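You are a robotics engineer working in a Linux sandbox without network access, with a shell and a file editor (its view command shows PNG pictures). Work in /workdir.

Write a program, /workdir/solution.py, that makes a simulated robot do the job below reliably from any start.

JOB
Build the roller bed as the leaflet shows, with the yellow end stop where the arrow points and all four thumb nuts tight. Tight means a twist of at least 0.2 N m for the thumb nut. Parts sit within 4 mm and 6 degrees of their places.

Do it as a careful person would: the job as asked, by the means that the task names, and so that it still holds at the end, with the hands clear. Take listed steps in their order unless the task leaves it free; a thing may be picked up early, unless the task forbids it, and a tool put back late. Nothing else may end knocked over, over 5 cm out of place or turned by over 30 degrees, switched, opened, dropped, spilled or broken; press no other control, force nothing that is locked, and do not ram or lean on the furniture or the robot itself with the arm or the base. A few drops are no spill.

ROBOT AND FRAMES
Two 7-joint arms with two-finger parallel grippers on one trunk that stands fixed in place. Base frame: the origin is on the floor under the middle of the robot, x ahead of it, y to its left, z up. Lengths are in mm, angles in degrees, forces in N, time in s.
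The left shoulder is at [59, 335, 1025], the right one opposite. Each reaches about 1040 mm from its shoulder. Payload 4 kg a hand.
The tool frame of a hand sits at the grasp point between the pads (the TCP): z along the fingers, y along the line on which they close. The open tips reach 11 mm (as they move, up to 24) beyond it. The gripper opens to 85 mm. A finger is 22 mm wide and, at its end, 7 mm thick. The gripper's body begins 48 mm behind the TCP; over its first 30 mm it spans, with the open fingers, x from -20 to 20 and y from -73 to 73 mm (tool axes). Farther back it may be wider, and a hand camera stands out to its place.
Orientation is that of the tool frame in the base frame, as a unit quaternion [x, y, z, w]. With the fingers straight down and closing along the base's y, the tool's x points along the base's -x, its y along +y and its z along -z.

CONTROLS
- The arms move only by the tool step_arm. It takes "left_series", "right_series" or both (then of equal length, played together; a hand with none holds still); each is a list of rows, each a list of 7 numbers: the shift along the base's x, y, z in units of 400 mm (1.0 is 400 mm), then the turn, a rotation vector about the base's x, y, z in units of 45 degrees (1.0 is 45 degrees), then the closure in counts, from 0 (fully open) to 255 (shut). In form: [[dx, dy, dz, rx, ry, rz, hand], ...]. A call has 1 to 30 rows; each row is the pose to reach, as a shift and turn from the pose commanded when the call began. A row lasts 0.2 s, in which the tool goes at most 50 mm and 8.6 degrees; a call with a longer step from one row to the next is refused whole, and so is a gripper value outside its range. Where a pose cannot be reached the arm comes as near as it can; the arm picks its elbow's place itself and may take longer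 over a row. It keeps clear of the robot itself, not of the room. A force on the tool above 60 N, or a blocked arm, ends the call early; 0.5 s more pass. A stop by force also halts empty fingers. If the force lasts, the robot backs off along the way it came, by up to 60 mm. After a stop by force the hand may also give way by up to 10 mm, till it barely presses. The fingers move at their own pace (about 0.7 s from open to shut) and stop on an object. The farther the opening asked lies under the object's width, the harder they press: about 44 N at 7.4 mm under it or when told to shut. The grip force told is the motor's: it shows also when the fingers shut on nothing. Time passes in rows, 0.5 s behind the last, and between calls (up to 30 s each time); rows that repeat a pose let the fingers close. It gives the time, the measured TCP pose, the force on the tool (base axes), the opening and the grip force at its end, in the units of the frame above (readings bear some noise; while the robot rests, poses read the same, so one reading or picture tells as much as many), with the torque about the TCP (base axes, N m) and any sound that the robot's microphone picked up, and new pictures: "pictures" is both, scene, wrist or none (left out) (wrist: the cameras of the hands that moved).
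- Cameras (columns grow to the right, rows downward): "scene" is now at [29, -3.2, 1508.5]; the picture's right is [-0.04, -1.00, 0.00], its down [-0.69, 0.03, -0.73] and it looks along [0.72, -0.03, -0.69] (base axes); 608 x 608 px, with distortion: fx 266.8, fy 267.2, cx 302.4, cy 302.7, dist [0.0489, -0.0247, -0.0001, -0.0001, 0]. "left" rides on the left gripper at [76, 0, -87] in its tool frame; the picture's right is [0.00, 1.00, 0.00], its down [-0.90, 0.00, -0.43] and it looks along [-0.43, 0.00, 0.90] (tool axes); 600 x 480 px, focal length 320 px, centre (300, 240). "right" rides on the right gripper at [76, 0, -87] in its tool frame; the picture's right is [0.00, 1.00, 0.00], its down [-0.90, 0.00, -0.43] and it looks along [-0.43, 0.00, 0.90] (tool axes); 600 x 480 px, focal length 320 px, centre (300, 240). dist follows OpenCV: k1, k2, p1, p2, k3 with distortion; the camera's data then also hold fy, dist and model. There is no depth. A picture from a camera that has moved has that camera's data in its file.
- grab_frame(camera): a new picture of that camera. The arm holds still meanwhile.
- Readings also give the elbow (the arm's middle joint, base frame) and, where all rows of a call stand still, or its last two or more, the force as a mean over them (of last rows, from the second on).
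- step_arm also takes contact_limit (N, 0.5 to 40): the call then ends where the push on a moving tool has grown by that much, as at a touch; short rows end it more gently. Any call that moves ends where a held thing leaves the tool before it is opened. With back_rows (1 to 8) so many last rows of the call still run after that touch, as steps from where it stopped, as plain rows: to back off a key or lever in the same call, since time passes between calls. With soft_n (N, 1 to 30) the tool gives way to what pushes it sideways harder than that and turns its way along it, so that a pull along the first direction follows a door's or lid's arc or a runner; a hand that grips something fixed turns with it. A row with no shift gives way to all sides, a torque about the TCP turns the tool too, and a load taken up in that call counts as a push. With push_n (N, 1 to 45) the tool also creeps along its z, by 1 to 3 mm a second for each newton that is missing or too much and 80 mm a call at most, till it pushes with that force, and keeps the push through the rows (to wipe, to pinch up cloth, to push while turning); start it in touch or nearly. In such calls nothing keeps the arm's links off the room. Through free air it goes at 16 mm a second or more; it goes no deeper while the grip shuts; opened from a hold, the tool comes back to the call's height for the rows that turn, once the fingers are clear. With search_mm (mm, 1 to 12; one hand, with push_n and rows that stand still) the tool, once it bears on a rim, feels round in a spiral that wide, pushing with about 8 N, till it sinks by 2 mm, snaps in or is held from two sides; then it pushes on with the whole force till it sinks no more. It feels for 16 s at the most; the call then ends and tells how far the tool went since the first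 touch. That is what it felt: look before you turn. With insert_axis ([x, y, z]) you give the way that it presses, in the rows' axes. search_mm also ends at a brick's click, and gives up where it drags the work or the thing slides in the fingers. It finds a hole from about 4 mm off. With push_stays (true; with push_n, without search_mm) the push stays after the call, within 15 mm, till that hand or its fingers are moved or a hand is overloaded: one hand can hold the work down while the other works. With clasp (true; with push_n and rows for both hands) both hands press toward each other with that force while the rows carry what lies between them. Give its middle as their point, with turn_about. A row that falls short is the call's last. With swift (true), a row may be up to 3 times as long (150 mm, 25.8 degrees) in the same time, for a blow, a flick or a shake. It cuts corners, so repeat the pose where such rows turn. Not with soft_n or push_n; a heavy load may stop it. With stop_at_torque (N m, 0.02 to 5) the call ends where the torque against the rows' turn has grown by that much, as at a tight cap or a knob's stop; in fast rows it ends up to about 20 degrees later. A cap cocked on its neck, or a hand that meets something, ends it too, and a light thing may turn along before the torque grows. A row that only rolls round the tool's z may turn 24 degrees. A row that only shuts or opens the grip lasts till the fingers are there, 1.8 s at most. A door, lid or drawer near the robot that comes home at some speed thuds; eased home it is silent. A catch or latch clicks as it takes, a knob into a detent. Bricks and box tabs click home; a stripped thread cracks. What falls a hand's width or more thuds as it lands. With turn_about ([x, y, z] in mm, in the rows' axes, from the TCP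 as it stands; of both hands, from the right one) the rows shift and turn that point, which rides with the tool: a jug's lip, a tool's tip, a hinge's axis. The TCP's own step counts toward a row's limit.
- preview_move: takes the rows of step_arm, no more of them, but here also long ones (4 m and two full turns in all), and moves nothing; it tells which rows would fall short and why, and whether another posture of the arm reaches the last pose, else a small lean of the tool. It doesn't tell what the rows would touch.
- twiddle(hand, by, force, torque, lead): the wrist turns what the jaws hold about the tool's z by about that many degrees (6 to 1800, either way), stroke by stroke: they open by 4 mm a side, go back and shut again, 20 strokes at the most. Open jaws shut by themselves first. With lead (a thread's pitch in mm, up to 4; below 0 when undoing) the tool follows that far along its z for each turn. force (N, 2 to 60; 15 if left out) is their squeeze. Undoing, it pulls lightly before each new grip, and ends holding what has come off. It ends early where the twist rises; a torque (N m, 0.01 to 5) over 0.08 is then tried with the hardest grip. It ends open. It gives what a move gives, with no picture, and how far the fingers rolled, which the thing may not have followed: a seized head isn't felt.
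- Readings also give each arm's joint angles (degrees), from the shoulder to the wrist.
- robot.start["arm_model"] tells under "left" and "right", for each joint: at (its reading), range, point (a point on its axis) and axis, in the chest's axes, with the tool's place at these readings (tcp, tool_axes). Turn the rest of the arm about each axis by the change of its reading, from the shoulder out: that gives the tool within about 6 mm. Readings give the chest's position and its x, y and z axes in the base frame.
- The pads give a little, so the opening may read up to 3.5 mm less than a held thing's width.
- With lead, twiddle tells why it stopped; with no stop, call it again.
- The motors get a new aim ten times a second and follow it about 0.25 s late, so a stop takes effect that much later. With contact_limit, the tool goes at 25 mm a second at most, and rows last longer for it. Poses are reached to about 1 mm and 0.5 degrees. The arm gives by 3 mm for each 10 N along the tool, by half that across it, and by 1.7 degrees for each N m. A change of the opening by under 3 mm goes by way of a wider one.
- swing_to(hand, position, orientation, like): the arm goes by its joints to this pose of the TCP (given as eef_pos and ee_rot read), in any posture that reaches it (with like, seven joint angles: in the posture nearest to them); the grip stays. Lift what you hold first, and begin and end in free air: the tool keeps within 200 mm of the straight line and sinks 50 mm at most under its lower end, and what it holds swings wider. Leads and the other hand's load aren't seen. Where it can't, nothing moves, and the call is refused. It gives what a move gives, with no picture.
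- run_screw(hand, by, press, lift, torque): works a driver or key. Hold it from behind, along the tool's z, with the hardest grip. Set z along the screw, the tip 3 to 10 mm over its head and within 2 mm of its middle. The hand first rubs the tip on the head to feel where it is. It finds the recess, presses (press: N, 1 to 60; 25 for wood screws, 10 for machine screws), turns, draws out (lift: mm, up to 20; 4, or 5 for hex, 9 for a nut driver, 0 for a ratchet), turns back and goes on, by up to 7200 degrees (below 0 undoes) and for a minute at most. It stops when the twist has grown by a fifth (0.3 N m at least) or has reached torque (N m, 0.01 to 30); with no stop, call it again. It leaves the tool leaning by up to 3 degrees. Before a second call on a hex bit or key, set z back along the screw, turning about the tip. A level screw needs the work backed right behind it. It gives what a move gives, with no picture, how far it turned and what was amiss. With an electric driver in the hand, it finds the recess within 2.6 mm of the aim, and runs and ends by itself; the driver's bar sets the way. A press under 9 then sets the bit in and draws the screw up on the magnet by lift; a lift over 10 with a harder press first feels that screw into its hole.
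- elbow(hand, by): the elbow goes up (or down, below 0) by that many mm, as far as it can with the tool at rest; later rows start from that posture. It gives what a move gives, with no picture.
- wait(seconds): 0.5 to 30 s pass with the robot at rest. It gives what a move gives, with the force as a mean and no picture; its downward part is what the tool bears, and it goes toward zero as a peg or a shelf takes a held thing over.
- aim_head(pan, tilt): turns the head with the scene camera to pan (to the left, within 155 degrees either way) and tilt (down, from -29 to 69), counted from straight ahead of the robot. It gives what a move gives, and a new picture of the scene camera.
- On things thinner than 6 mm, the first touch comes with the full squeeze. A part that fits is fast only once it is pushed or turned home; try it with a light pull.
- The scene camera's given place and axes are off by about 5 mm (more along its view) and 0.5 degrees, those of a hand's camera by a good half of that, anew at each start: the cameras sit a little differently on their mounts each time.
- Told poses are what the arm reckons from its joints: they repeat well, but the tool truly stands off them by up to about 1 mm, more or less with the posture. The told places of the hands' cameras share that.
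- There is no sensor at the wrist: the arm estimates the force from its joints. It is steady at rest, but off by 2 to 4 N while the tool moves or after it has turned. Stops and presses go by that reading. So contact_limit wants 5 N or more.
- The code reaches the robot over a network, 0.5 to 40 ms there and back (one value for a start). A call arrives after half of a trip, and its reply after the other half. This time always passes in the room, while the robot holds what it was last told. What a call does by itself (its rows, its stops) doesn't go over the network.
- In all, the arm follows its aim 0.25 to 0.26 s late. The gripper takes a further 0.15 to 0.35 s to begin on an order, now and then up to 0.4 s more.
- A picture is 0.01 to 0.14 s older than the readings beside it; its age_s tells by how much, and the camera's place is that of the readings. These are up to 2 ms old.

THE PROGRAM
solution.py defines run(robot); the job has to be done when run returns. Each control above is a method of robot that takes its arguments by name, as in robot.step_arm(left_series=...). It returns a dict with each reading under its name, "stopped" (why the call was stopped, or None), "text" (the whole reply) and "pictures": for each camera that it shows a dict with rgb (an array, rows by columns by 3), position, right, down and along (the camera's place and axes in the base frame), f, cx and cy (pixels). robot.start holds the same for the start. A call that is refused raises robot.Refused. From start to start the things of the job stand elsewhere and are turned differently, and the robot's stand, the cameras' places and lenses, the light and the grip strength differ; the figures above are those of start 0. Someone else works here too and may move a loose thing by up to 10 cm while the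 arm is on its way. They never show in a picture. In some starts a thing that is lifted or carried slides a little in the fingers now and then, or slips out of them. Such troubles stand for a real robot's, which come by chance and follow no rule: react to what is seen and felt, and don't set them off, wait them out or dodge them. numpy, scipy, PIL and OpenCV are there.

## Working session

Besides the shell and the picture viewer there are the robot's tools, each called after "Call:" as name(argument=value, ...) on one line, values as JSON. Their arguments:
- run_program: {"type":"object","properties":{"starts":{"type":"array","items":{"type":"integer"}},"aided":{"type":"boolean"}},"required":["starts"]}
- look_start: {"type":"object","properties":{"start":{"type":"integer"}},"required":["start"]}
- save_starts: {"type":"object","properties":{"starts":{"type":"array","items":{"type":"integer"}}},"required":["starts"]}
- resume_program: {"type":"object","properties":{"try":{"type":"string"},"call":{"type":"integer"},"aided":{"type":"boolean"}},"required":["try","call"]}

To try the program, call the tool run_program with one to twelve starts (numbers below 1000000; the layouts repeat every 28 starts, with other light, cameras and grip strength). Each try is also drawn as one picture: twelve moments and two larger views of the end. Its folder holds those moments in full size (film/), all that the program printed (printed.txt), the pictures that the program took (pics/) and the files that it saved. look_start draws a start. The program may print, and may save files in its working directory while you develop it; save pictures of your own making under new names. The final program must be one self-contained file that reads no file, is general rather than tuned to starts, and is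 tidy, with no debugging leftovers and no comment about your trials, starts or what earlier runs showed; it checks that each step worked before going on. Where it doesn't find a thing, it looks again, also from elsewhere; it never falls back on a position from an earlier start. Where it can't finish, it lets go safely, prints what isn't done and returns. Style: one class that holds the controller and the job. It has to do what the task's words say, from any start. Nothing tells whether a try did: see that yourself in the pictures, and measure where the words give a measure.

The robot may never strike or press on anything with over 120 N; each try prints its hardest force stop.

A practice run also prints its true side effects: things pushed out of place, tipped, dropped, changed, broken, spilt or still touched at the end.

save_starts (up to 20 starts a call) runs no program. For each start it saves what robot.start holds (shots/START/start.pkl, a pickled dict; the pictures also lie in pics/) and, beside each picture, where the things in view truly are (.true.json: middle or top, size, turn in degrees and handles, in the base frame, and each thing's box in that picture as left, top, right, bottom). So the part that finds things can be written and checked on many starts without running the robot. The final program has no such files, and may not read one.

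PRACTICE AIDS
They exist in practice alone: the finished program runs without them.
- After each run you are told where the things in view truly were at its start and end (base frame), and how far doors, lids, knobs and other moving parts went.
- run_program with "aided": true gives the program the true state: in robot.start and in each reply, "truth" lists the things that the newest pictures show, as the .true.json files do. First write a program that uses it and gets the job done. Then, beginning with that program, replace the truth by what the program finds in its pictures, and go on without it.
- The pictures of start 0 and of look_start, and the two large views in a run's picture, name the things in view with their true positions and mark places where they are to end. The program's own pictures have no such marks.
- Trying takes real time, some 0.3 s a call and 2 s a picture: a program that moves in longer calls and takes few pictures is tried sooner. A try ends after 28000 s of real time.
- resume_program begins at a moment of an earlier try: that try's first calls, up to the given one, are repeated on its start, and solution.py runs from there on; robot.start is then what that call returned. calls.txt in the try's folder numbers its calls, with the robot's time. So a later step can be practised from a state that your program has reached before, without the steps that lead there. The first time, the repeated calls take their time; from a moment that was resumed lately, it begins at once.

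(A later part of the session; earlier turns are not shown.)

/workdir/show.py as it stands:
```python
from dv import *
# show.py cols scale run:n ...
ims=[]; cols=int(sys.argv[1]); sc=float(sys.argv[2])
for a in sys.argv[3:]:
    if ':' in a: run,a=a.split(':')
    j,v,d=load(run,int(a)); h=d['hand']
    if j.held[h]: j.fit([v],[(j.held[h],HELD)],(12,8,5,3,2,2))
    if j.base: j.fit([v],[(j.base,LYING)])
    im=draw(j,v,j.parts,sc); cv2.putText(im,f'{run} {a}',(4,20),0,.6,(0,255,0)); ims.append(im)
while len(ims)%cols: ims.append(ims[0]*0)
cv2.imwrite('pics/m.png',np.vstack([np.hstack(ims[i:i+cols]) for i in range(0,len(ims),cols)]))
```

```bash
cd /workdir && awk '($1+0>=391 && $1+0<=456)' runs/023_start104/log.txt | grep -v -e measure -e base | sed -E 's/ J\[[^]]*\]//g; s/  */ /g; s/\[ /[/g' | cut -c1-140
```

```text
391 t617 gap 6.62 0.0
392 t620 move | r [574.8 -157.1 827.9 84. 0. ] e[-0. -0.1 -0.3 0. 0.2 0.2] F[-2.3, 0.0, -0.1] T[-0.03, -0.24, -0.2] w33.7
393 t624 move | r [574.8 -157.1 827.4 -84. 0. ] e[-0.6 -1.6 0.4 -0.6 -0. 0.2] F[-6.1, -3.8, -0.2] T[0.02, -0.05, -0.11] w24.8
394 t628 move | r [574.8 -157.1 827.4 84. 0. ] e[0.2 -0.1 -0.1 -0.1 -0.1 0.2] F[-3.0, -0.1, 0.6] T[0.02, -0.22, -0.19] w33.7
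395 t631 move | r [574.8 -157.1 826.9 -84. 0. ] e[-0.5 -0.6 0.5 -0.3 0.2 0.2] F[-6.7, -2.1, -0.8] T[-0.21, -0.1, -0.01] w24.8
396 t635 move | r [574.8 -157.1 826.9 84. 0. ] e[-0. -0.6 -0.4 -0. -0.2 0. ] F[-1.6, 0.2, 1.0] T[-0.06, -0.02, -0.17] w33.7
397 t638 move | r [574.8 -157.1 826.5 -84. 0. ] e[-0.7 -0.6 0.4 -0.7 0.2 0.3] F[-3.9, -2.2, 0.6] T[-0.13, 0.08, -0.08] w24.8
398 t642 move | r [574.8 -157.1 826.5 84. 0. ] e[-0.1 0. 0.1 0. -0.1 -0.1] F[-1.9, -0.3, 1.2] T[0.21, -0.02, -0.16] w33.7
399 t646 move | r [574.8 -157.1 826. -84. 0. ] e[-0.6 -0.2 0.5 -0.6 0.1 -0.1] F[-7.3, -1.3, -0.3] T[0.01, -0.13, -0.2] w24.8
400 t650 move | r [574.8 -157.1 826. 84. 0. ] e[-0.1 0.1 -0.2 0. 0.2 0.1] F[-1.4, 0.5, -0.1] T[0.01, -0.22, -0.24] w33.7
401 t653 move | r [574.8 -157.1 825.5 -84. 0. ] e[-0.6 -0.6 0.3 -0.7 0.1 0.3] F[-6.4, -3.5, -0.3] T[0.0, 0.04, -0.19] w24.8
402 t658 move | r [574.8 -157.1 825.5 84. 0. ] e[-0.2 -0.1 -0.5 0.1 0.1 0.2] F[-2.1, 0.7, -0.6] T[-0.17, 0.03, -0.18] w33.7
403 t661 move | r [574.8 -157.1 825.1 -84. 0. ] e[-0.6 -0.1 0.5 -0.5 0.1 0.2] F[-6.7, -3.8, 0.6] T[0.09, -0.13, -0.04] w24.8
404 t665 move | r [574.8 -157.1 825.1 84. 0. ] e[1.3 -1.1 7.2 -0. 0.1 -0.8] F[-4.2, -3.8, 12.5] T[-0.03, -0.3, -0.24] w33.7
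405 t666 grip | r [574.8 -157.1 825.1 84. 0. ] e[1.4 -1.1 7.2 -0.2 0.1 -0.8] F[-4.3, -3.5, 11.8] T[-0.06, -0.33, -0.26] w33.7
406 t667 move | r [574.8 -157.1 865.7 84. 0. ] e[0.2 0.4 0.1 0.2 -0.2 0. ] F[-1.7, -0.2, 1.0] T[0.25, -0.26, -0.17] w33.7
407 t668 move | r [574.8 -157.1 860.1 84. 0. ] e[0.3 0. -0.6 0.1 -0.2 0. ] F[-2.2, -0.2, 0.7] T[0.19, -0.21, -0.13] w33.7
408 t668 gap 3.9 0.0
409 t670 move | r [574.8 -157. 825.3 84. 0. ] e[-0.1 0.1 -0.7 0.1 -0.1 0.1] F[1.0, 0.4, -0.1] T[-0.12, 0.15, 0.19] w33.7
410 t673 move | r [574.8 -157. 824.8 -84. 0. ] e[-0.6 -0.5 0.4 -0.4 -0.2 0.2] F[-5.1, -3.0, -1.3] T[-0.5, 0.04, -0.07] w24.8
411 t678 move | r [574.8 -157. 824.8 84. 0. ] e[-0.1 0. -0.2 -0.1 0.2 -0.2] F[-0.1, 1.1, -0.9] T[-0.15, -0.03, -0.04] w33.7
412 t681 move | r [574.8 -157. 824.4 -84. 0. ] e[-0.7 -0.4 0.7 -0.5 -0. 0.2] F[-3.1, -3.5, -0.9] T[-0.24, 0.3, 0.04] w24.8
413 t685 move | r [574.8 -157. 824.4 84. 0. ] e[0.1 -0.1 -0.4 0.2 0. 0.3] F[-0.5, -0.1, -0.7] T[-0.12, -0.02, 0.0] w33.7
414 t688 move | r [574.8 -157. 823.9 -84. 0. ] e[-0.6 0. 0.7 -0.4 -0. 0.3] F[-4.8, -2.9, 0.6] T[-0.34, 0.03, 0.0] w24.8
415 t693 move | r [574.8 -157. 823.9 84. 0. ] e[-0.1 0.2 -0.8 -0.1 0.2 -0.1] F[0.7, 0.9, -0.4] T[-0.15, 0.02, -0.04] w33.7
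416 t696 move | r [574.8 -157. 823.4 -84. 0. ] e[-0.7 -0.1 0.8 -0.3 -0. 0.2] F[-4.9, -3.2, 0.3] T[-0.28, 0.09, -0.06] w24.8
417 t700 move | r [574.8 -157. 823.4 84. 0. ] e[0.1 0. -0.6 -0. -0.1 0.2] F[0.5, 1.0, 0.4] T[-0.14, 0.17, 0.0] w33.7
418 t703 move | r [574.8 -157. 823. -84. 0. ] e[-0.5 0.1 1.1 -0.3 -0.2 0.3] F[-3.7, -2.7, 2.4] T[-0.37, 0.4, -0.04] w24.8
419 t708 move | r [574.8 -157. 823. 84. 0. ] e[-0. -0.4 -0.7 -0.2 -0. -0.2] F[-1.3, 0.3, -0.9] T[-0.15, -0.1, 0.04] w33.7
420 t711 move | r [574.8 -157. 822.5 -84. 0. ] e[-0.8 -0.1 0.9 -0.2 0.2 0.2] F[-3.4, -2.1, -0.7] T[-0.37, 0.11, -0.09] w24.8
421 t716 move | r [574.8 -157. 822.5 84. 0. ] e[-0.2 -0.6 -1.3 -0. 0.1 -0.1] F[0.2, 0.0, -1.1] T[-0.14, 0.18, 0.03] w33.7
422 t719 move | r [574.8 -157. 822. -84. 0. ] e[-0.6 0.6 0.8 -0.1 -0. 0.2] F[-4.6, -3.0, 1.9] T[-0.41, 0.11, -0.08] w26.3
423 t723 move | r [574.8 -157. 822. 84. 0. ] e[-0.1 -0.5 -0.8 0.3 0.1 0.1] F[-1.3, -0.2, 0.0] T[-0.16, 0.0, -0.05] w33.7
424 t726 move | r [574.8 -157. 821.6 -84. 0. ] e[-0.7 0.9 0.7 -0.2 -0. 0.2] F[-3.8, -3.2, 0.5] T[-0.21, 0.16, 0.02] w25.5
425 t730 move | r [574.8 -157. 821.6 84. 0. ] e[4.2 -2. 10.1 0.1 0.1 -1.5] F[-1.0, -4.7, 14.9] T[-0.28, -0.39, -0.2] w35.5
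426 t731 grip | r [574.8 -157. 821.6 84. 0. ] e[4.2 -2. 10.1 0.1 0.1 -1.5] F[-0.6, -4.6, 14.7] T[-0.27, -0.34, -0.22] w35.5
427 t732 move | r [574.8 -157. 865.9 84. 0. ] e[0.7 0.2 -0.2 0.1 0.1 -0.2] F[1.4, 0.7, -1.6] T[-0.09, 0.23, -0.08] w34.4
428 t732 move | r [574.8 -157. 856.6 84. 0. ] e[0.6 0.1 -0.8 -0. 0.1 -0.1] F[1.2, 1.2, -1.4] T[-0.1, 0.08, -0.06] w34.4
429 t732 gap 0.32 0.0
430 t735 move | r [574.7 -157.2 821.6 84. 0. ] e[-0.2 -0.1 -0.7 -0. 0.2 -0. ] F[-3.8, -1.6, 0.8] T[-0.15, -0.05, 0.03] w34.0
431 t738 move | r [574.7 -157.2 821.2 -84. 0. ] e[-0.6 0.4 -0.1 -0.3 -0.2 -0. ] F[-2.7, -2.4, 1.9] T[-0.13, 0.09, 0.17] w25.5
432 t742 move | r [574.7 -157.2 821.2 84. 0. ] e[4.6 -2.4 10.4 0.1 -0.2 -1.5] F[-2.4, -4.6, 17.6] T[-0.31, -0.49, -0.04] w35.5
433 t743 grip | r [574.7 -157.2 821.2 84. 0. ] e[4.7 -2.4 10.4 0.2 -0.2 -1.6] F[-2.1, -4.6, 17.4] T[-0.27, -0.47, -0.03] w35.5
434 t744 move | r [574.7 -157.2 865.8 84. 0. ] e[0.4 0.1 -0.2 0.1 -0.1 -0.1] F[-0.8, 0.5, 1.0] T[-0.32, -0.08, 0.08] w34.4
435 t745 move | r [574.7 -157.2 856.2 84. 0. ] e[-0.2 0.4 -0.8 -0. -0.2 0. ] F[-0.5, 0.1, 1.3] T[-0.3, -0.05, 0.05] w34.4
436 t745 gap 0.79 0.0
437 t747 move | r [574.5 -156.8 822.3 84. 0. ] e[-0.1 0.3 -0.6 -0. -0.2 0. ] F[-0.5, -1.0, -0.6] T[0.19, -0.08, 0.03] w34.0
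438 t750 move | r [574.5 -156.8 821.8 -84. 0. ] e[-0.5 0.5 -0.1 -0.2 -0.2 -0.1] F[-4.1, -2.8, -0.7] T[0.12, 0.09, 0.01] w25.2
439 t755 move | r [574.5 -156.8 821.8 84. 0. ] e[-0. -0.8 -0.7 0.1 -0.1 -0.1] F[-1.2, -1.1, -0.5] T[0.11, 0.05, 0.01] w33.7
440 t758 move | r [574.5 -156.8 821.4 -84. 0. ] e[-0.6 -0.3 0.2 -0.6 0. -0.2] F[-5.1, -3.4, -0.5] T[0.13, 0.1, -0.03] w24.8
441 t762 move | r [574.5 -156.8 821.4 84. 0. ] e[-0.2 -0.2 -1. 0.2 0.1 -0.1] F[-1.6, -1.4, -0.4] T[0.26, -0.08, -0.03] w33.7
442 t765 move | r [574.5 -156.8 820.9 -84. 0. ] e[-0.7 -0.1 0.5 -0.5 -0. 0.2] F[-5.0, -2.5, 0.9] T[0.0, 0.05, -0.15] w25.2
443 t770 move | r [574.5 -156.8 820.9 84. 0. ] e[3.9 -1.9 11.1 0.1 0. -1.4] F[-1.5, -5.2, 17.1] T[0.09, -0.33, -0.15] w34.8
444 t770 grip | r [574.5 -156.8 820.9 84. 0. ] e[4.7 -1.9 10.9 -0. 0. -1.5] F[-0.7, -5.0, 16.6] T[0.13, -0.37, -0.16] w35.1
445 t772 move | r [574.5 -156.8 866. 84. 0. ] e[0.7 0. -1. -0.2 0. 0.2] F[-0.1, -0.3, -0.1] T[0.1, -0.08, -0.06] w33.7
446 t772 move | r [574.5 -156.8 855.9 84. 0. ] e[0.1 0.2 -0.8 -0.2 0.1 0.2] F[-0.8, 1.0, -0.4] T[-0.07, -0.11, -0.08] w33.7
447 t772 gap 0.89 0.0
448 t775 move | r [574.3 -156.4 822.4 84. 0. ] e[0.1 0.1 -0.5 -0.2 0.1 0.2] F[0.1, -0.5, 0.6] T[0.1, 0.04, -0.03] w33.7
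449 t778 move | r [574.3 -156.4 821.9 -84. 0. ] e[-0.6 -0.1 0.1 -0.4 -0.2 -0.1] F[-4.3, -3.2, 0.8] T[0.14, 0.3, -0.15] w25.2
450 t782 move | r [574.3 -156.4 821.9 84. 0. ] e[0. -0.1 -1.1 0.2 0.1 -0.1] F[-2.5, -1.1, -1.0] T[0.14, -0.17, 0.01] w33.7
451 t785 move | r [574.3 -156.4 821.5 -84. 0. ] e[-0.5 -0.9 0.8 -0.4 -0.2 0.1] F[-5.7, -6.7, 1.9] T[0.48, 0.15, -0.07] w25.2
452 t790 move | r [574.3 -156.4 821.5 84. 0. ] e[-0.3 0. -0.9 0.1 0.1 -0.1] F[0.8, -1.8, -1.2] T[0.27, 0.23, 0.09] w34.0
453 t793 move | r [574.3 -156.4 821. -84. 0. ] e[-0.9 -0.5 0.3 -0.5 -0.3 0.1] F[-4.6, -4.2, -1.6] T[0.15, 0.21, -0.09] w25.5
454 t797 move | r [574.3 -156.4 821. 84. 0. ] e[-0.4 0. -0.5 0.1 0.1 -0.1] F[-1.0, -1.5, -0.6] T[0.22, -0.04, 0.06] w34.0
455 t798 grip | r [574.3 -156.4 821. 84. 0. ] e[-0.5 0.1 -0.5 0.2 0.1 -0.3] F[-1.1, -1.4, -0.7] T[0.29, -0.06, 0.0] w25.9
456 t800 move | r [574.3 -156.4 821. 78. 0. ] e[-0.2 -0.1 -0.7 0.4 -0.1 0.3] F[-2.4, -2.0, 0.1] T[0.13, 0.0, 0.34] w26.3
```

```bash
cd /workdir && awk '($1+0>=664 && $1+0<=700)' runs/023_start104/log.txt | grep -v -e measure -e base | sed -E 's/  */ /g; s/\[ /[/g' | cut -c1-190; python3 show.py 3 1 023_start104:670 023_start104:683 023_start104:690 023_start104:408 023_start104:429 023_start104:794
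```

```text
664 t1200 move | r [717.4 -161.6 865.7 -3.3 -27. ] e[-2.7 -2.1 -6. 0.2 0.5 -0.5] F[0.9, -0.8, -0.3] T[-0.05, 0.18, 0.21] w33.7 J[18, 44, -2, 82, 23, 30, -39]
665 t1201 move | r [717.4 -161.6 865.7 -3.3 -27. ] e[-0.7 -0.3 -1. 0. 0. 0. ] F[1.6, 0.0, -0.8] T[-0.11, 0.09, 0.02] w33.7 J[18, 44, -2, 82, 22, 30, -39]
666 t1202 move | r [717.4 -161.6 915.7 -3.3 -27. ] e[-0.4 -0.4 -1.1 0. 0. 0. ] F[0.7, -1.2, 0.1] T[0.09, 0.06, 0.15] w59.6 J[17, 41, -4, 79, 21, 37, -36]
667 t1202 seated [0. -0.46 -0.21 0. -0.46 -0.15]
668 t1205 move | r [722.8 -161.6 866.3 84. 0. ] e[0.1 0.4 0. -0.3 0.1 0.2] F[1.8, -1.2, -1.5] T[0.28, 0.38, -0.21] w33.7 J[7, 65, -30, 34, 27, 84, 60]
669 t1206 move | r [722.8 -161.6 862.6 84. 0. ] e[-0.4 -0.2 -1. -0.3 0.1 0.2] F[2.0, -1.1, -1.3] T[0.15, 0.39, -0.09] w33.7 J[7, 65, -30, 35, 27, 84, 60]
670 t1206 gap 6.34 0.0
671 t1209 move | r [723.4 -160.7 827.8 84. 0. ] e[0.3 -1. 1.1 -0.3 0.1 0.2] F[1.6, -0.1, 4.4] T[-0.08, -0.21, 0.01] w33.3 J[6, 67, -30, 38, 28, 80, 60]
672 t1212 move | r [723.4 -160.7 827.3 -84. 0. ] e[-0.3 -1.9 -0.8 -0.6 -0.2 -0. ] F[-1.0, -1.8, 1.8] T[-0.31, -0.28, 0.0] w26.6 J[28, 68, 49, 41, -45, 83, -82]
673 t1217 move | r [723.4 -160.7 827.3 84. 0. ] e[0.8 -0.6 1.3 -0.1 -0. -0.2] F[3.3, 3.1, 3.1] T[-0.42, -0.01, -0.01] w34.0 J[3, 70, -46, 38, 43, 82, 55]
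674 t1220 move | r [723.4 -160.7 826.9 -84. 0. ] e[-0.5 -1.4 -1.4 -0.9 -0.1 0.1] F[-1.4, -2.6, 0.0] T[-0.13, 0.18, 0.0] w24.8 J[29, 69, 53, 41, -48, 84, -82]
675 t1224 move | r [723.4 -160.7 826.9 84. 0. ] e[0.6 -1. -0.6 -0.2 0.2 -0. ] F[2.7, 0.2, 2.8] T[-0.18, -0.1, -0.02] w33.3 J[2, 72, -54, 38, 50, 85, 53]
676 t1228 move | r [723.4 -160.7 826.4 -84. 0. ] e[-0.5 -1.5 -1.1 -0.8 0.1 0.1] F[-1.4, -2.3, 0.0] T[-0.1, -0.2, -0.17] w25.9 J[29, 70, 56, 41, -51, 85, -81]
677 t1232 move | r [723.4 -160.7 826.4 84. 0. ] e[0.5 -1. -0.5 -0.2 0.1 -0.2] F[2.4, -1.1, 1.2] T[-0.01, -0.09, 0.07] w33.3 J[2, 71, -52, 38, 49, 84, 53]
678 t1236 move | r [723.4 -160.7 825.9 -84. 0. ] e[-0.4 -2.1 -0.5 -0.6 -0.2 -0. ] F[-1.9, -2.1, 0.6] T[-0.26, -0.24, -0.02] w26.6 J[29, 70, 58, 41, -53, 86, -80]
679 t1240 move | r [723.4 -160.7 825.9 84. 0. ] e[0.5 -1.1 2.3 -0. 0.1 -0.2] F[2.2, 0.0, 3.2] T[-0.11, -0.07, 0.02] w34.0 J[2, 71, -50, 38, 47, 84, 54]
680 t1240 grip | r [723.4 -160.7 825.9 84. 0. ] e[0.5 -1.1 2.3 -0. 0.1 -0.2] F[2.2, 0.3, 3.5] T[-0.18, -0.08, 0.02] w34.0 J[2, 71, -50, 38, 47, 84, 54]
681 t1241 move | r [723.4 -160.7 866. 84. 0. ] e[-0.4 0.3 -0.6 -0.2 0.1 -0.1] F[-0.4, 1.0, -0.1] T[0.05, -0.06, -0.01] w34.4 J[3, 69, -50, 35, 46, 88, 55]
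682 t1242 move | r [723.4 -160.7 860.9 84. 0. ] e[-0.5 -0. -0.9 -0.2 0.2 -0.1] F[0.4, 1.6, 1.0] T[-0.29, -0.09, 0.1] w34.4 J[3, 69, -50, 35, 46, 87, 55]
683 t1242 gap 4.51 0.0
684 t1244 move | r [723. -160.6 826. 84. 0. ] e[-0.3 -0.3 6.5 -0.2 0.1 0.1] F[-1.6, -1.2, 8.7] T[0.24, 0.34, -0.05] w35.1 J[2, 70, -49, 37, 46, 84, 54]
686 t1248 grip | r [724.4 -162.3 833.2 -20. -0.2] e[1.3 -0.5 -0.3 0. 0. 0. ] F[-2.2, -1.5, -0.1] T[0.19, -0.47, -0.08] w34.0 J[19, 64, 18, 39, -17, 78, -28]
687 t1250 move | r [724.4 -162.3 866. -20. -0.2] e[1. -0.7 0.1 -0. -0.1 0. ] F[-0.5, 0.2, 1.0] T[0.06, 0.02, -0.07] w34.0 J[19, 63, 19, 36, -16, 83, -28]
688 t1253 move | r [723. -160.6 866. 84. 0. ] e[0.9 -0.6 -0.2 -0.3 0.2 -0.1] F[0.0, 0.6, 0.0] T[-0.02, -0.03, -0.18] w34.0 J[14, 63, 1, 35, 0, 82, 70]
689 t1254 move | r [723. -160.6 861. 84. 0. ] e[0.8 -0.8 -0.3 -0.5 0.2 -0. ] F[-0.1, 0.3, 0.5] T[0.07, -0.04, 0.03] w34.0 J[14, 63, 1, 36, 0, 82, 70]
690 t1254 gap 4.36 0.0
691 t1256 move | r [723.1 -160.6 825.9 84. 0. ] e[1.4 -0.3 -0.2 0.1 0.2 -0. ] F[1.1, -1.5, -0.6] T[0.27, 0.22, -0.09] w34.0 J[14, 64, 0, 38, 0, 77, 70]
692 t1260 move | r [723.1 -160.6 825.4 -84. 0. ] e[0.1 -2.3 -0. -0.3 0. -0.2] F[-3.5, -4.0, -0.8] T[-0.04, 0.18, -0.15] w26.6 J[28, 69, 51, 41, -47, 84, -82]
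693 t1265 move | r [723.1 -160.6 825.4 84. 0. ] e[1.5 -1. -0.1 -0.2 0.2 -0. ] F[0.7, -0.8, -1.6] T[0.12, 0.2, -0.19] w34.0 J[1, 72, -56, 37, 53, 85, 52]
694 t1268 move | r [723.1 -160.6 825. -84. 0. ] e[-0. -2.6 -0.1 -0.9 -0.1 -0.1] F[-3.1, -3.9, -0.9] T[-0.01, 0.33, -0.01] w24.8 J[28, 69, 54, 41, -49, 85, -82]
695 t1273 move | r [723.1 -160.6 825. 84. 0. ] e[1.2 -0.6 -0.3 0. 0.1 0.2] F[0.0, -0.7, 0.2] T[0.11, 0.07, -0.04] w33.7 J[2, 72, -54, 37, 51, 85, 53]
696 t1276 move | r [723.1 -160.6 824.5 -84. 0. ] e[-0.1 -0.4 -0.2 -0.4 0.2 -0.1] F[-3.6, -4.1, 0.4] T[0.22, 0.34, -0.1] w24.8 J[29, 70, 56, 41, -52, 85, -80]
697 t1281 move | r [723.1 -160.6 824.5 84. 0. ] e[1.4 -0.2 -0.8 0. 0.2 0.1] F[1.3, -0.5, -0.2] T[0.02, 0.3, -0.14] w33.7 J[2, 72, -51, 37, 48, 84, 54]
698 t1285 move | r [723.1 -160.6 824. -84. 0. ] e[-0.3 -0.1 -0.9 -0.6 0.2 -0.2] F[-3.4, -2.6, -0.1] T[0.11, 0.4, -0.04] w24.8 J[29, 70, 57, 41, -52, 86, -80]
699 t1289 move | r [723.1 -160.6 824. 84. 0. ] e[1.2 -0.7 -0.6 0.2 0.1 0.1] F[1.3, -1.4, -0.4] T[0.16, 0.24, 0.11] w33.7 J[2, 71, -51, 38, 48, 84, 54]
700 t1293 move | r [723.1 -160.6 823.6 -84. 0. ] e[-0.3 -0.5 -0.4 -0.3 0.3 -0.1] F[-3.2, -3.0, -0.6] T[0.15, 0.33, -0.04] w24.8 J[29, 70, 57, 41, -52, 86, -80]
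```

View /workdir/pics/m.png

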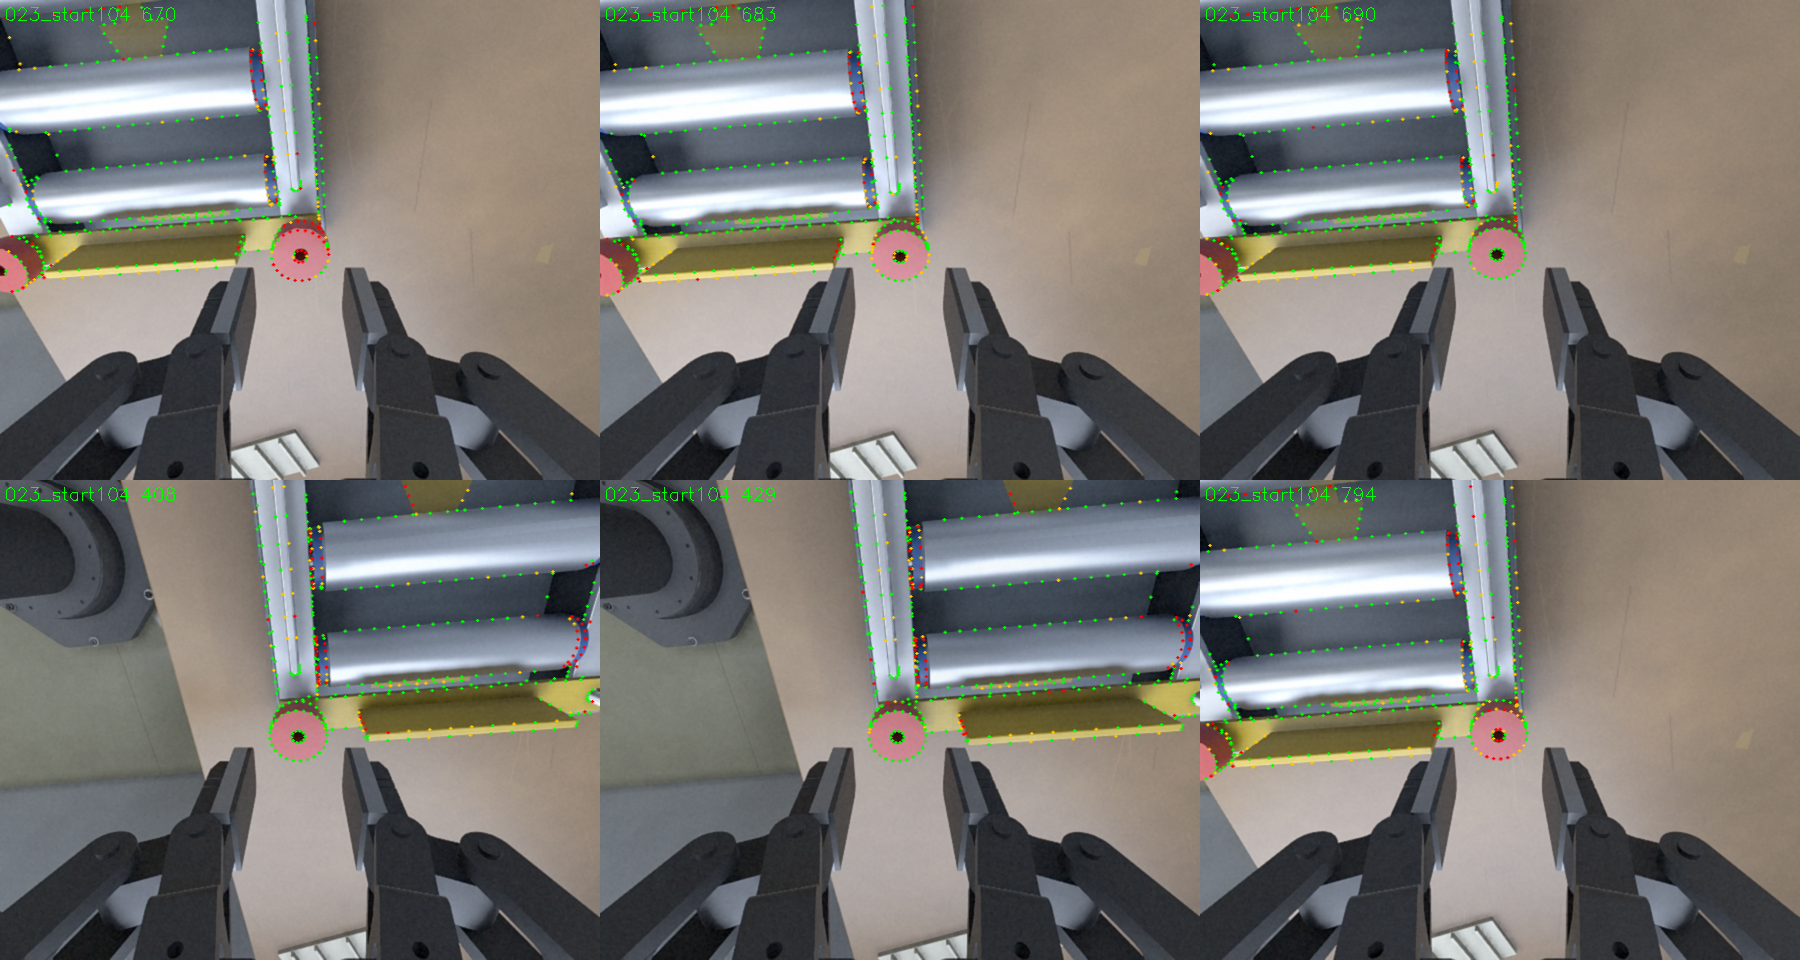

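```bash
cd /workdir && W=160 ./lg 023_start101 52 66;  W=160 ./lg 023_start101 264 278; W=160 ./lg 023_start104 58 78; awk '$1+0>=393 && $1+0<=396 || $1+0>=313 && $1+0<=316|| $1+0>=590 && $1+0<=593' runs/023_start104/log.txt | grep -o -E "^[0-9]+ .{30}|J\[.*" | paste - -
```

```text
52 t96 move | l [739.7 185.5 816.4 0.3 -9.6] e[0.5 0.1 0.3 -0.2 0.1 0.1] F[-0.6, 0.0, -1.2] w12.1
52 t96 plan base right 21 0.0 [624. -12. 785. 88. -15. 180.] [570. -15. 785. 90. -15. 180.]
53 t97 move | l [739.7 185.5 841.1 0.3 -9.6] e[0.5 0.2 1. -0.2 0.1 0.1] F[-1.2, -2.9, -0.1] w12.1
54 t100 move | l [520. 430. 1000. 0. -10.] e[-0.4 0.2 0.1 0.1 0. 0.2] F[0.5, -2.7, 0.4] w12.1
55 t103 move | r [623.7 -11.7 915. 87.5 -15. ] e[-0.3 0.3 -0.3 0.2 -0. -0.1] F[-4.8, -2.6, -0.5] w60.4
56 t103 base 358 [0.92 0.82] [0.29 0.55 0.78 0.04 0.04 -0.05]
57 t104 move | r [624.2 -12. 820.6 87.5 -15. ] e[-0.4 0.2 -0. 0.1 0. -0. ] F[-4.1, -2.3, -0.4] w36.4
58 t104 base 183 [0.97 0.87] [0.14 -0.54 0.48 0.03 0. -0. ]
59 t106 move | r [623.7 -12.1 785.4 87.5 -15. ] e[0.3 0.2 -0.1 0.1 -0. -0.1] F[-0.7, 0.5, 0.4] w36.4
60 t108 grip | r [623.7 -12.1 785.4 87.5 -15. ] e[0.3 0.2 0.1 0.1 -0. -0.1] F[-0.1, 0.0, 0.0] w20.1
61 t111 move | r [566.8 -15. 785. 90. -15. ] e[13.1 -2.7 5.7 -1. -0.5 -1.5] F[18.6, 0.8, -0.4] w20.1
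62 t112 move | r [581. -17.4 784.9 88.6 -15. ] e[0.1 0.3 0.8 0.2 -0.4 0.2] F[-2.1, 0.4, 1.7] w20.1
63 t114 grip | r [581. -17.4 784.9 88.6 -15. ] e[0.1 0.3 -0.3 0.1 0.1 0.3] F[-0.5, -0.1, -0.2] w36.4
64 t115 move | r [581. -17.4 874.9 88.6 -15. ] e[-0.3 0.1 0.9 0.1 0. 0. ] F[-0.5, 0.3, -0.5] w36.4
65 t115 base 280 [0.99 0.89] [-0.72 0.03 0.42 -0.01 0.02 0.13]
65 t115 plan rail right 26 0.0 [681. -215. 773. 3. -25. 180.] [731. -23. 786. 89. -25. 180.]
66 t118 move | r [681.1 -214.7 903.4 2.9 -25. ] e[0.2 -0.3 0.2 0.2 -0.3 0. ] F[-1.7, -0.4, -1.7] w60.4
264 t440 base 571 [0.85 0.75] [-0.13 0.08 0.86 -0.02 0.02 0.04]
264 t440 measure keeper 0.92 0 [0.34 -0.25 0.37 -0.12 -0.39 -0.06]
264 t440 seated [0.33 -0.42 1.42 0.34 -0.08 -0.69]
264 t440 CHECKPOINT keeper
264 t440 slide [656. -15. 741.] [641. -15. 741.] -91 []
264 t440 plan base right 21 0.0 [582. 6. 813. 89. -20. 180.] [567. 5. 813. 89. -20. 180.]
265 t442 move | r [582. 6. 943.4 88.7 -20. ] e[-0.2 0.2 -1.3 0.1 0.2 0.2] F[-0.9, 0.4, -0.7] w59.7
266 t442 base 860 [0.89 0.79] [0.08 0.27 0.55 -0.04 0.02 0.01]
267 t444 move | r [582.3 5.9 848.1 88.7 -20. ] e[-0.1 0.4 0. 0. 0.2 0.2] F[-1.0, 1.0, 0.0] w19.6
268 t444 base 589 [0.86 0.77] [-0.02 -0.12 0.8 -0.07 0.05 -0.04]
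269 t446 move | r [582.2 5.9 813.4 88.6 -20. ] e[-0.2 0.5 0.7 0.1 0.2 -0. ] F[-1.0, -0.8, 3.5] w19.6
270 t447 grip | r [582.2 5.9 813.4 88.6 -20. ] e[-0.6 0.5 -0.7 -0. 0. 0. ] F[-0.1, -0.6, -0.4] w4.1
271 t449 move | r [563.7 5.1 813.4 89.3 -20. ] e[14.1 -1.1 2.7 0.2 -0.3 -2.3] F[20.2, 2.6, -4.9] w4.1
272 t450 move | r [580.4 4.4 812.5 88.8 -20. ] e[-0.6 0.5 0. 0.1 0. -0.1] F[-0.5, -0.8, -1.6] w4.1
273 t452 grip | r [580.4 4.4 812.5 88.8 -20. ] e[-0.8 0.6 0.2 0.1 -0. 0. ] F[-0.4, -0.6, -0.3] w20.1
274 t453 move | r [580.4 4.4 902.5 88.8 -20. ] e[0.1 0.4 0.6 0.1 -0. -0.1] F[-0.7, -0.5, 0.4] w20.1
275 t453 base 729 [0.85 0.75] [-0.95 -0.36 0.94 0.01 0.01 0.02]
275 t453 plan keeper left 47 0.0 [734. 234. 773. -1. -25. 180.] [729. -35. 813. -91. -25. 180.]
276 t457 move | r [520. -430. 1000. 0. -10.] e[-0.4 -0.2 -0.4 -0.1 0.1 0.4] F[-1.5, -2.8, -1.2] w20.1
277 t460 move | l [734.2 234.3 902.7 -0.6 -25. ] e[-0.3 0.8 -0.3 0.2 0. -0. ] F[-1.2, 0.0, -2.2] w60.4
278 t460 measure keeper 0.95 0 [-0.2 0.01 0.16 0. -0. -0.05]
58 t104 base 173 [0.89 0.78] [-0.48 -0.41 0.34 0.01 0.01 0.03]
59 t107 move | r [643.4 -27. 785.2 89.6 -15. ] e[-0.2 -0.1 -0.1 -0.1 -0.1 0.1] F[1.2, -0.1, -0.6] w35.9
60 t108 grip | r [643.4 -27. 785.2 89.6 -15. ] e[-0.2 -0.1 -0.1 -0.1 -0.1 0.1] F[1.1, 0.0, -0.2] w20.0
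61 t112 move | r [570.3 -3.7 784.5 89.8 -15. ] e[14.9 -9.4 4.2 -1.7 0.3 -1.2] F[19.1, -7.4, -0.1] w20.0
62 t113 move | r [586.1 -13.3 784.9 87.9 -15. ] e[-0.5 0.4 1.3 -0. 0.2 -0.1] F[-0.7, -1.0, 3.2] w20.0
63 t114 grip | r [586.1 -13.3 784.9 87.9 -15. ] e[-0.1 0.1 0.2 -0. 0.2 -0.1] F[1.3, -0.6, -0.1] w35.5
64 t116 move | r [586.1 -13.3 874.9 87.9 -15. ] e[-0.4 -0.2 0.3 -0. 0.2 -0.1] F[0.8, 0.6, -1.1] w35.5
65 t116 base 283 [0.96 0.86] [0.15 0.41 -0.25 -0.03 0. 0.06]
65 t116 slide [662. -12. 740.] [644. -12. 740.] -90 []
65 t116 plan base right 21 0.0 [586. -14. 785. 88. -15. 180.] [569. -16. 785. 90. -15. 180.]
66 t117 move | r [586.5 -13.6 914.7 87.9 -15. ] e[-0.2 0.4 0.4 -0.1 0. 0.1] F[0.7, 0.1, -1.4] w59.6
67 t117 base 362 [0.95 0.85] [0.1 -0.08 -0.21 0.01 -0.01 -0.02]
68 t119 move | r [586.4 -13.6 819.7 87.9 -15. ] e[-0.2 0.2 0.3 -0.1 0. 0.1] F[0.8, 1.1, -0.1] w35.5
69 t119 base 174 [0.97 0.87] [-0.13 0.01 0.07 -0.01 0. 0.08]
70 t121 move | r [586.4 -13.6 785. 88. -15. ] e[-0.6 -0.6 0.1 -0.2 -0. 0.2] F[-1.0, -1.1, -0.9] w35.5
71 t122 grip | r [586.4 -13.6 785. 88. -15. ] e[-0.5 -0.6 0.3 -0.1 0.1 0.1] F[-0.9, -1.0, -0.9] w20.0
72 t124 move | r [565.6 -16.3 784.7 90. -15. ] e[11.3 -1.6 3.4 -0.8 -0.4 -1.1] F[13.7, 0.9, -1.7] w20.0
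73 t125 move | r [577.7 -17.6 784.9 88.9 -15. ] e[-0.4 -0.4 0.2 -0.1 -0.2 -0.1] F[-1.1, -0.8, 0.7] w20.0
74 t127 grip | r [577.7 -17.6 784.9 88.9 -15. ] e[-0. -0.4 0.2 -0.1 -0.2 -0.1] F[-1.4, -0.7, 0.0] w35.5
75 t128 move | r [577.7 -17.6 874.9 88.9 -15. ] e[0.2 0.5 0.4 -0.1 -0.3 -0.2] F[0.2, -0.8, -1.0] w35.5
76 t128 base 280 [0.96 0.86] [-0.52 0.32 0.02 -0.01 0.02 -0.1 ]
76 t128 plan rail right 26 0.0 [663. -233. 773. -2. -25. 180.] [728. -23. 785. 89. -25. 180.]
77 t132 move | r [662.8 -233.1 903.4 -2.3 -25. ] e[-0. -0.4 0.3 0.3 0. -0. ] F[-1.5, -0.5, 0.0] w59.6
78 t132 measure rail 0.95 0 [-0.45 0.03 0.2 -0. 0. 0.01]
313 t462 move | l [580.2 131.7 823	J[-4, 57, -50, 79, 45, 65, 32]
314 t466 move | l [580.2 131.7 823	J[52, 60, 64, 81, -54, 73, -67]
315 t469 move | l [580.2 131.7 822	J[-5, 57, -52, 79, 47, 66, 31]
316 t473 move | l [580.2 131.7 822	J[51, 59, 62, 82, -53, 71, -68]
393 t624 move | r [ 574.8 -157.1  	J[48, 54, 57, 85, -48, 67, -68]
394 t628 move | r [ 574.8 -157.1  	J[-10, 58, -58, 82, 51, 68, 30]
395 t631 move | r [ 574.8 -157.1  	J[49, 55, 59, 85, -50, 68, -66]
396 t635 move | r [ 574.8 -157.1  	J[-10, 58, -56, 82, 50, 67, 30]
590 t1015 move | l [730.1 128.3 82	J[26, 69, 38, 33, -35, 84, -90]
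591 t1019 move | l [730.1 128.3 82	J[8, 72, -40, 31, 37, 84, 57]
592 t1024 move | l [730.1 128.3 82	J[25, 69, 35, 33, -33, 83, -90]
593 t1028 move | l [730.1 128.3 82	J[9, 71, -35, 31, 33, 83, 58]
```

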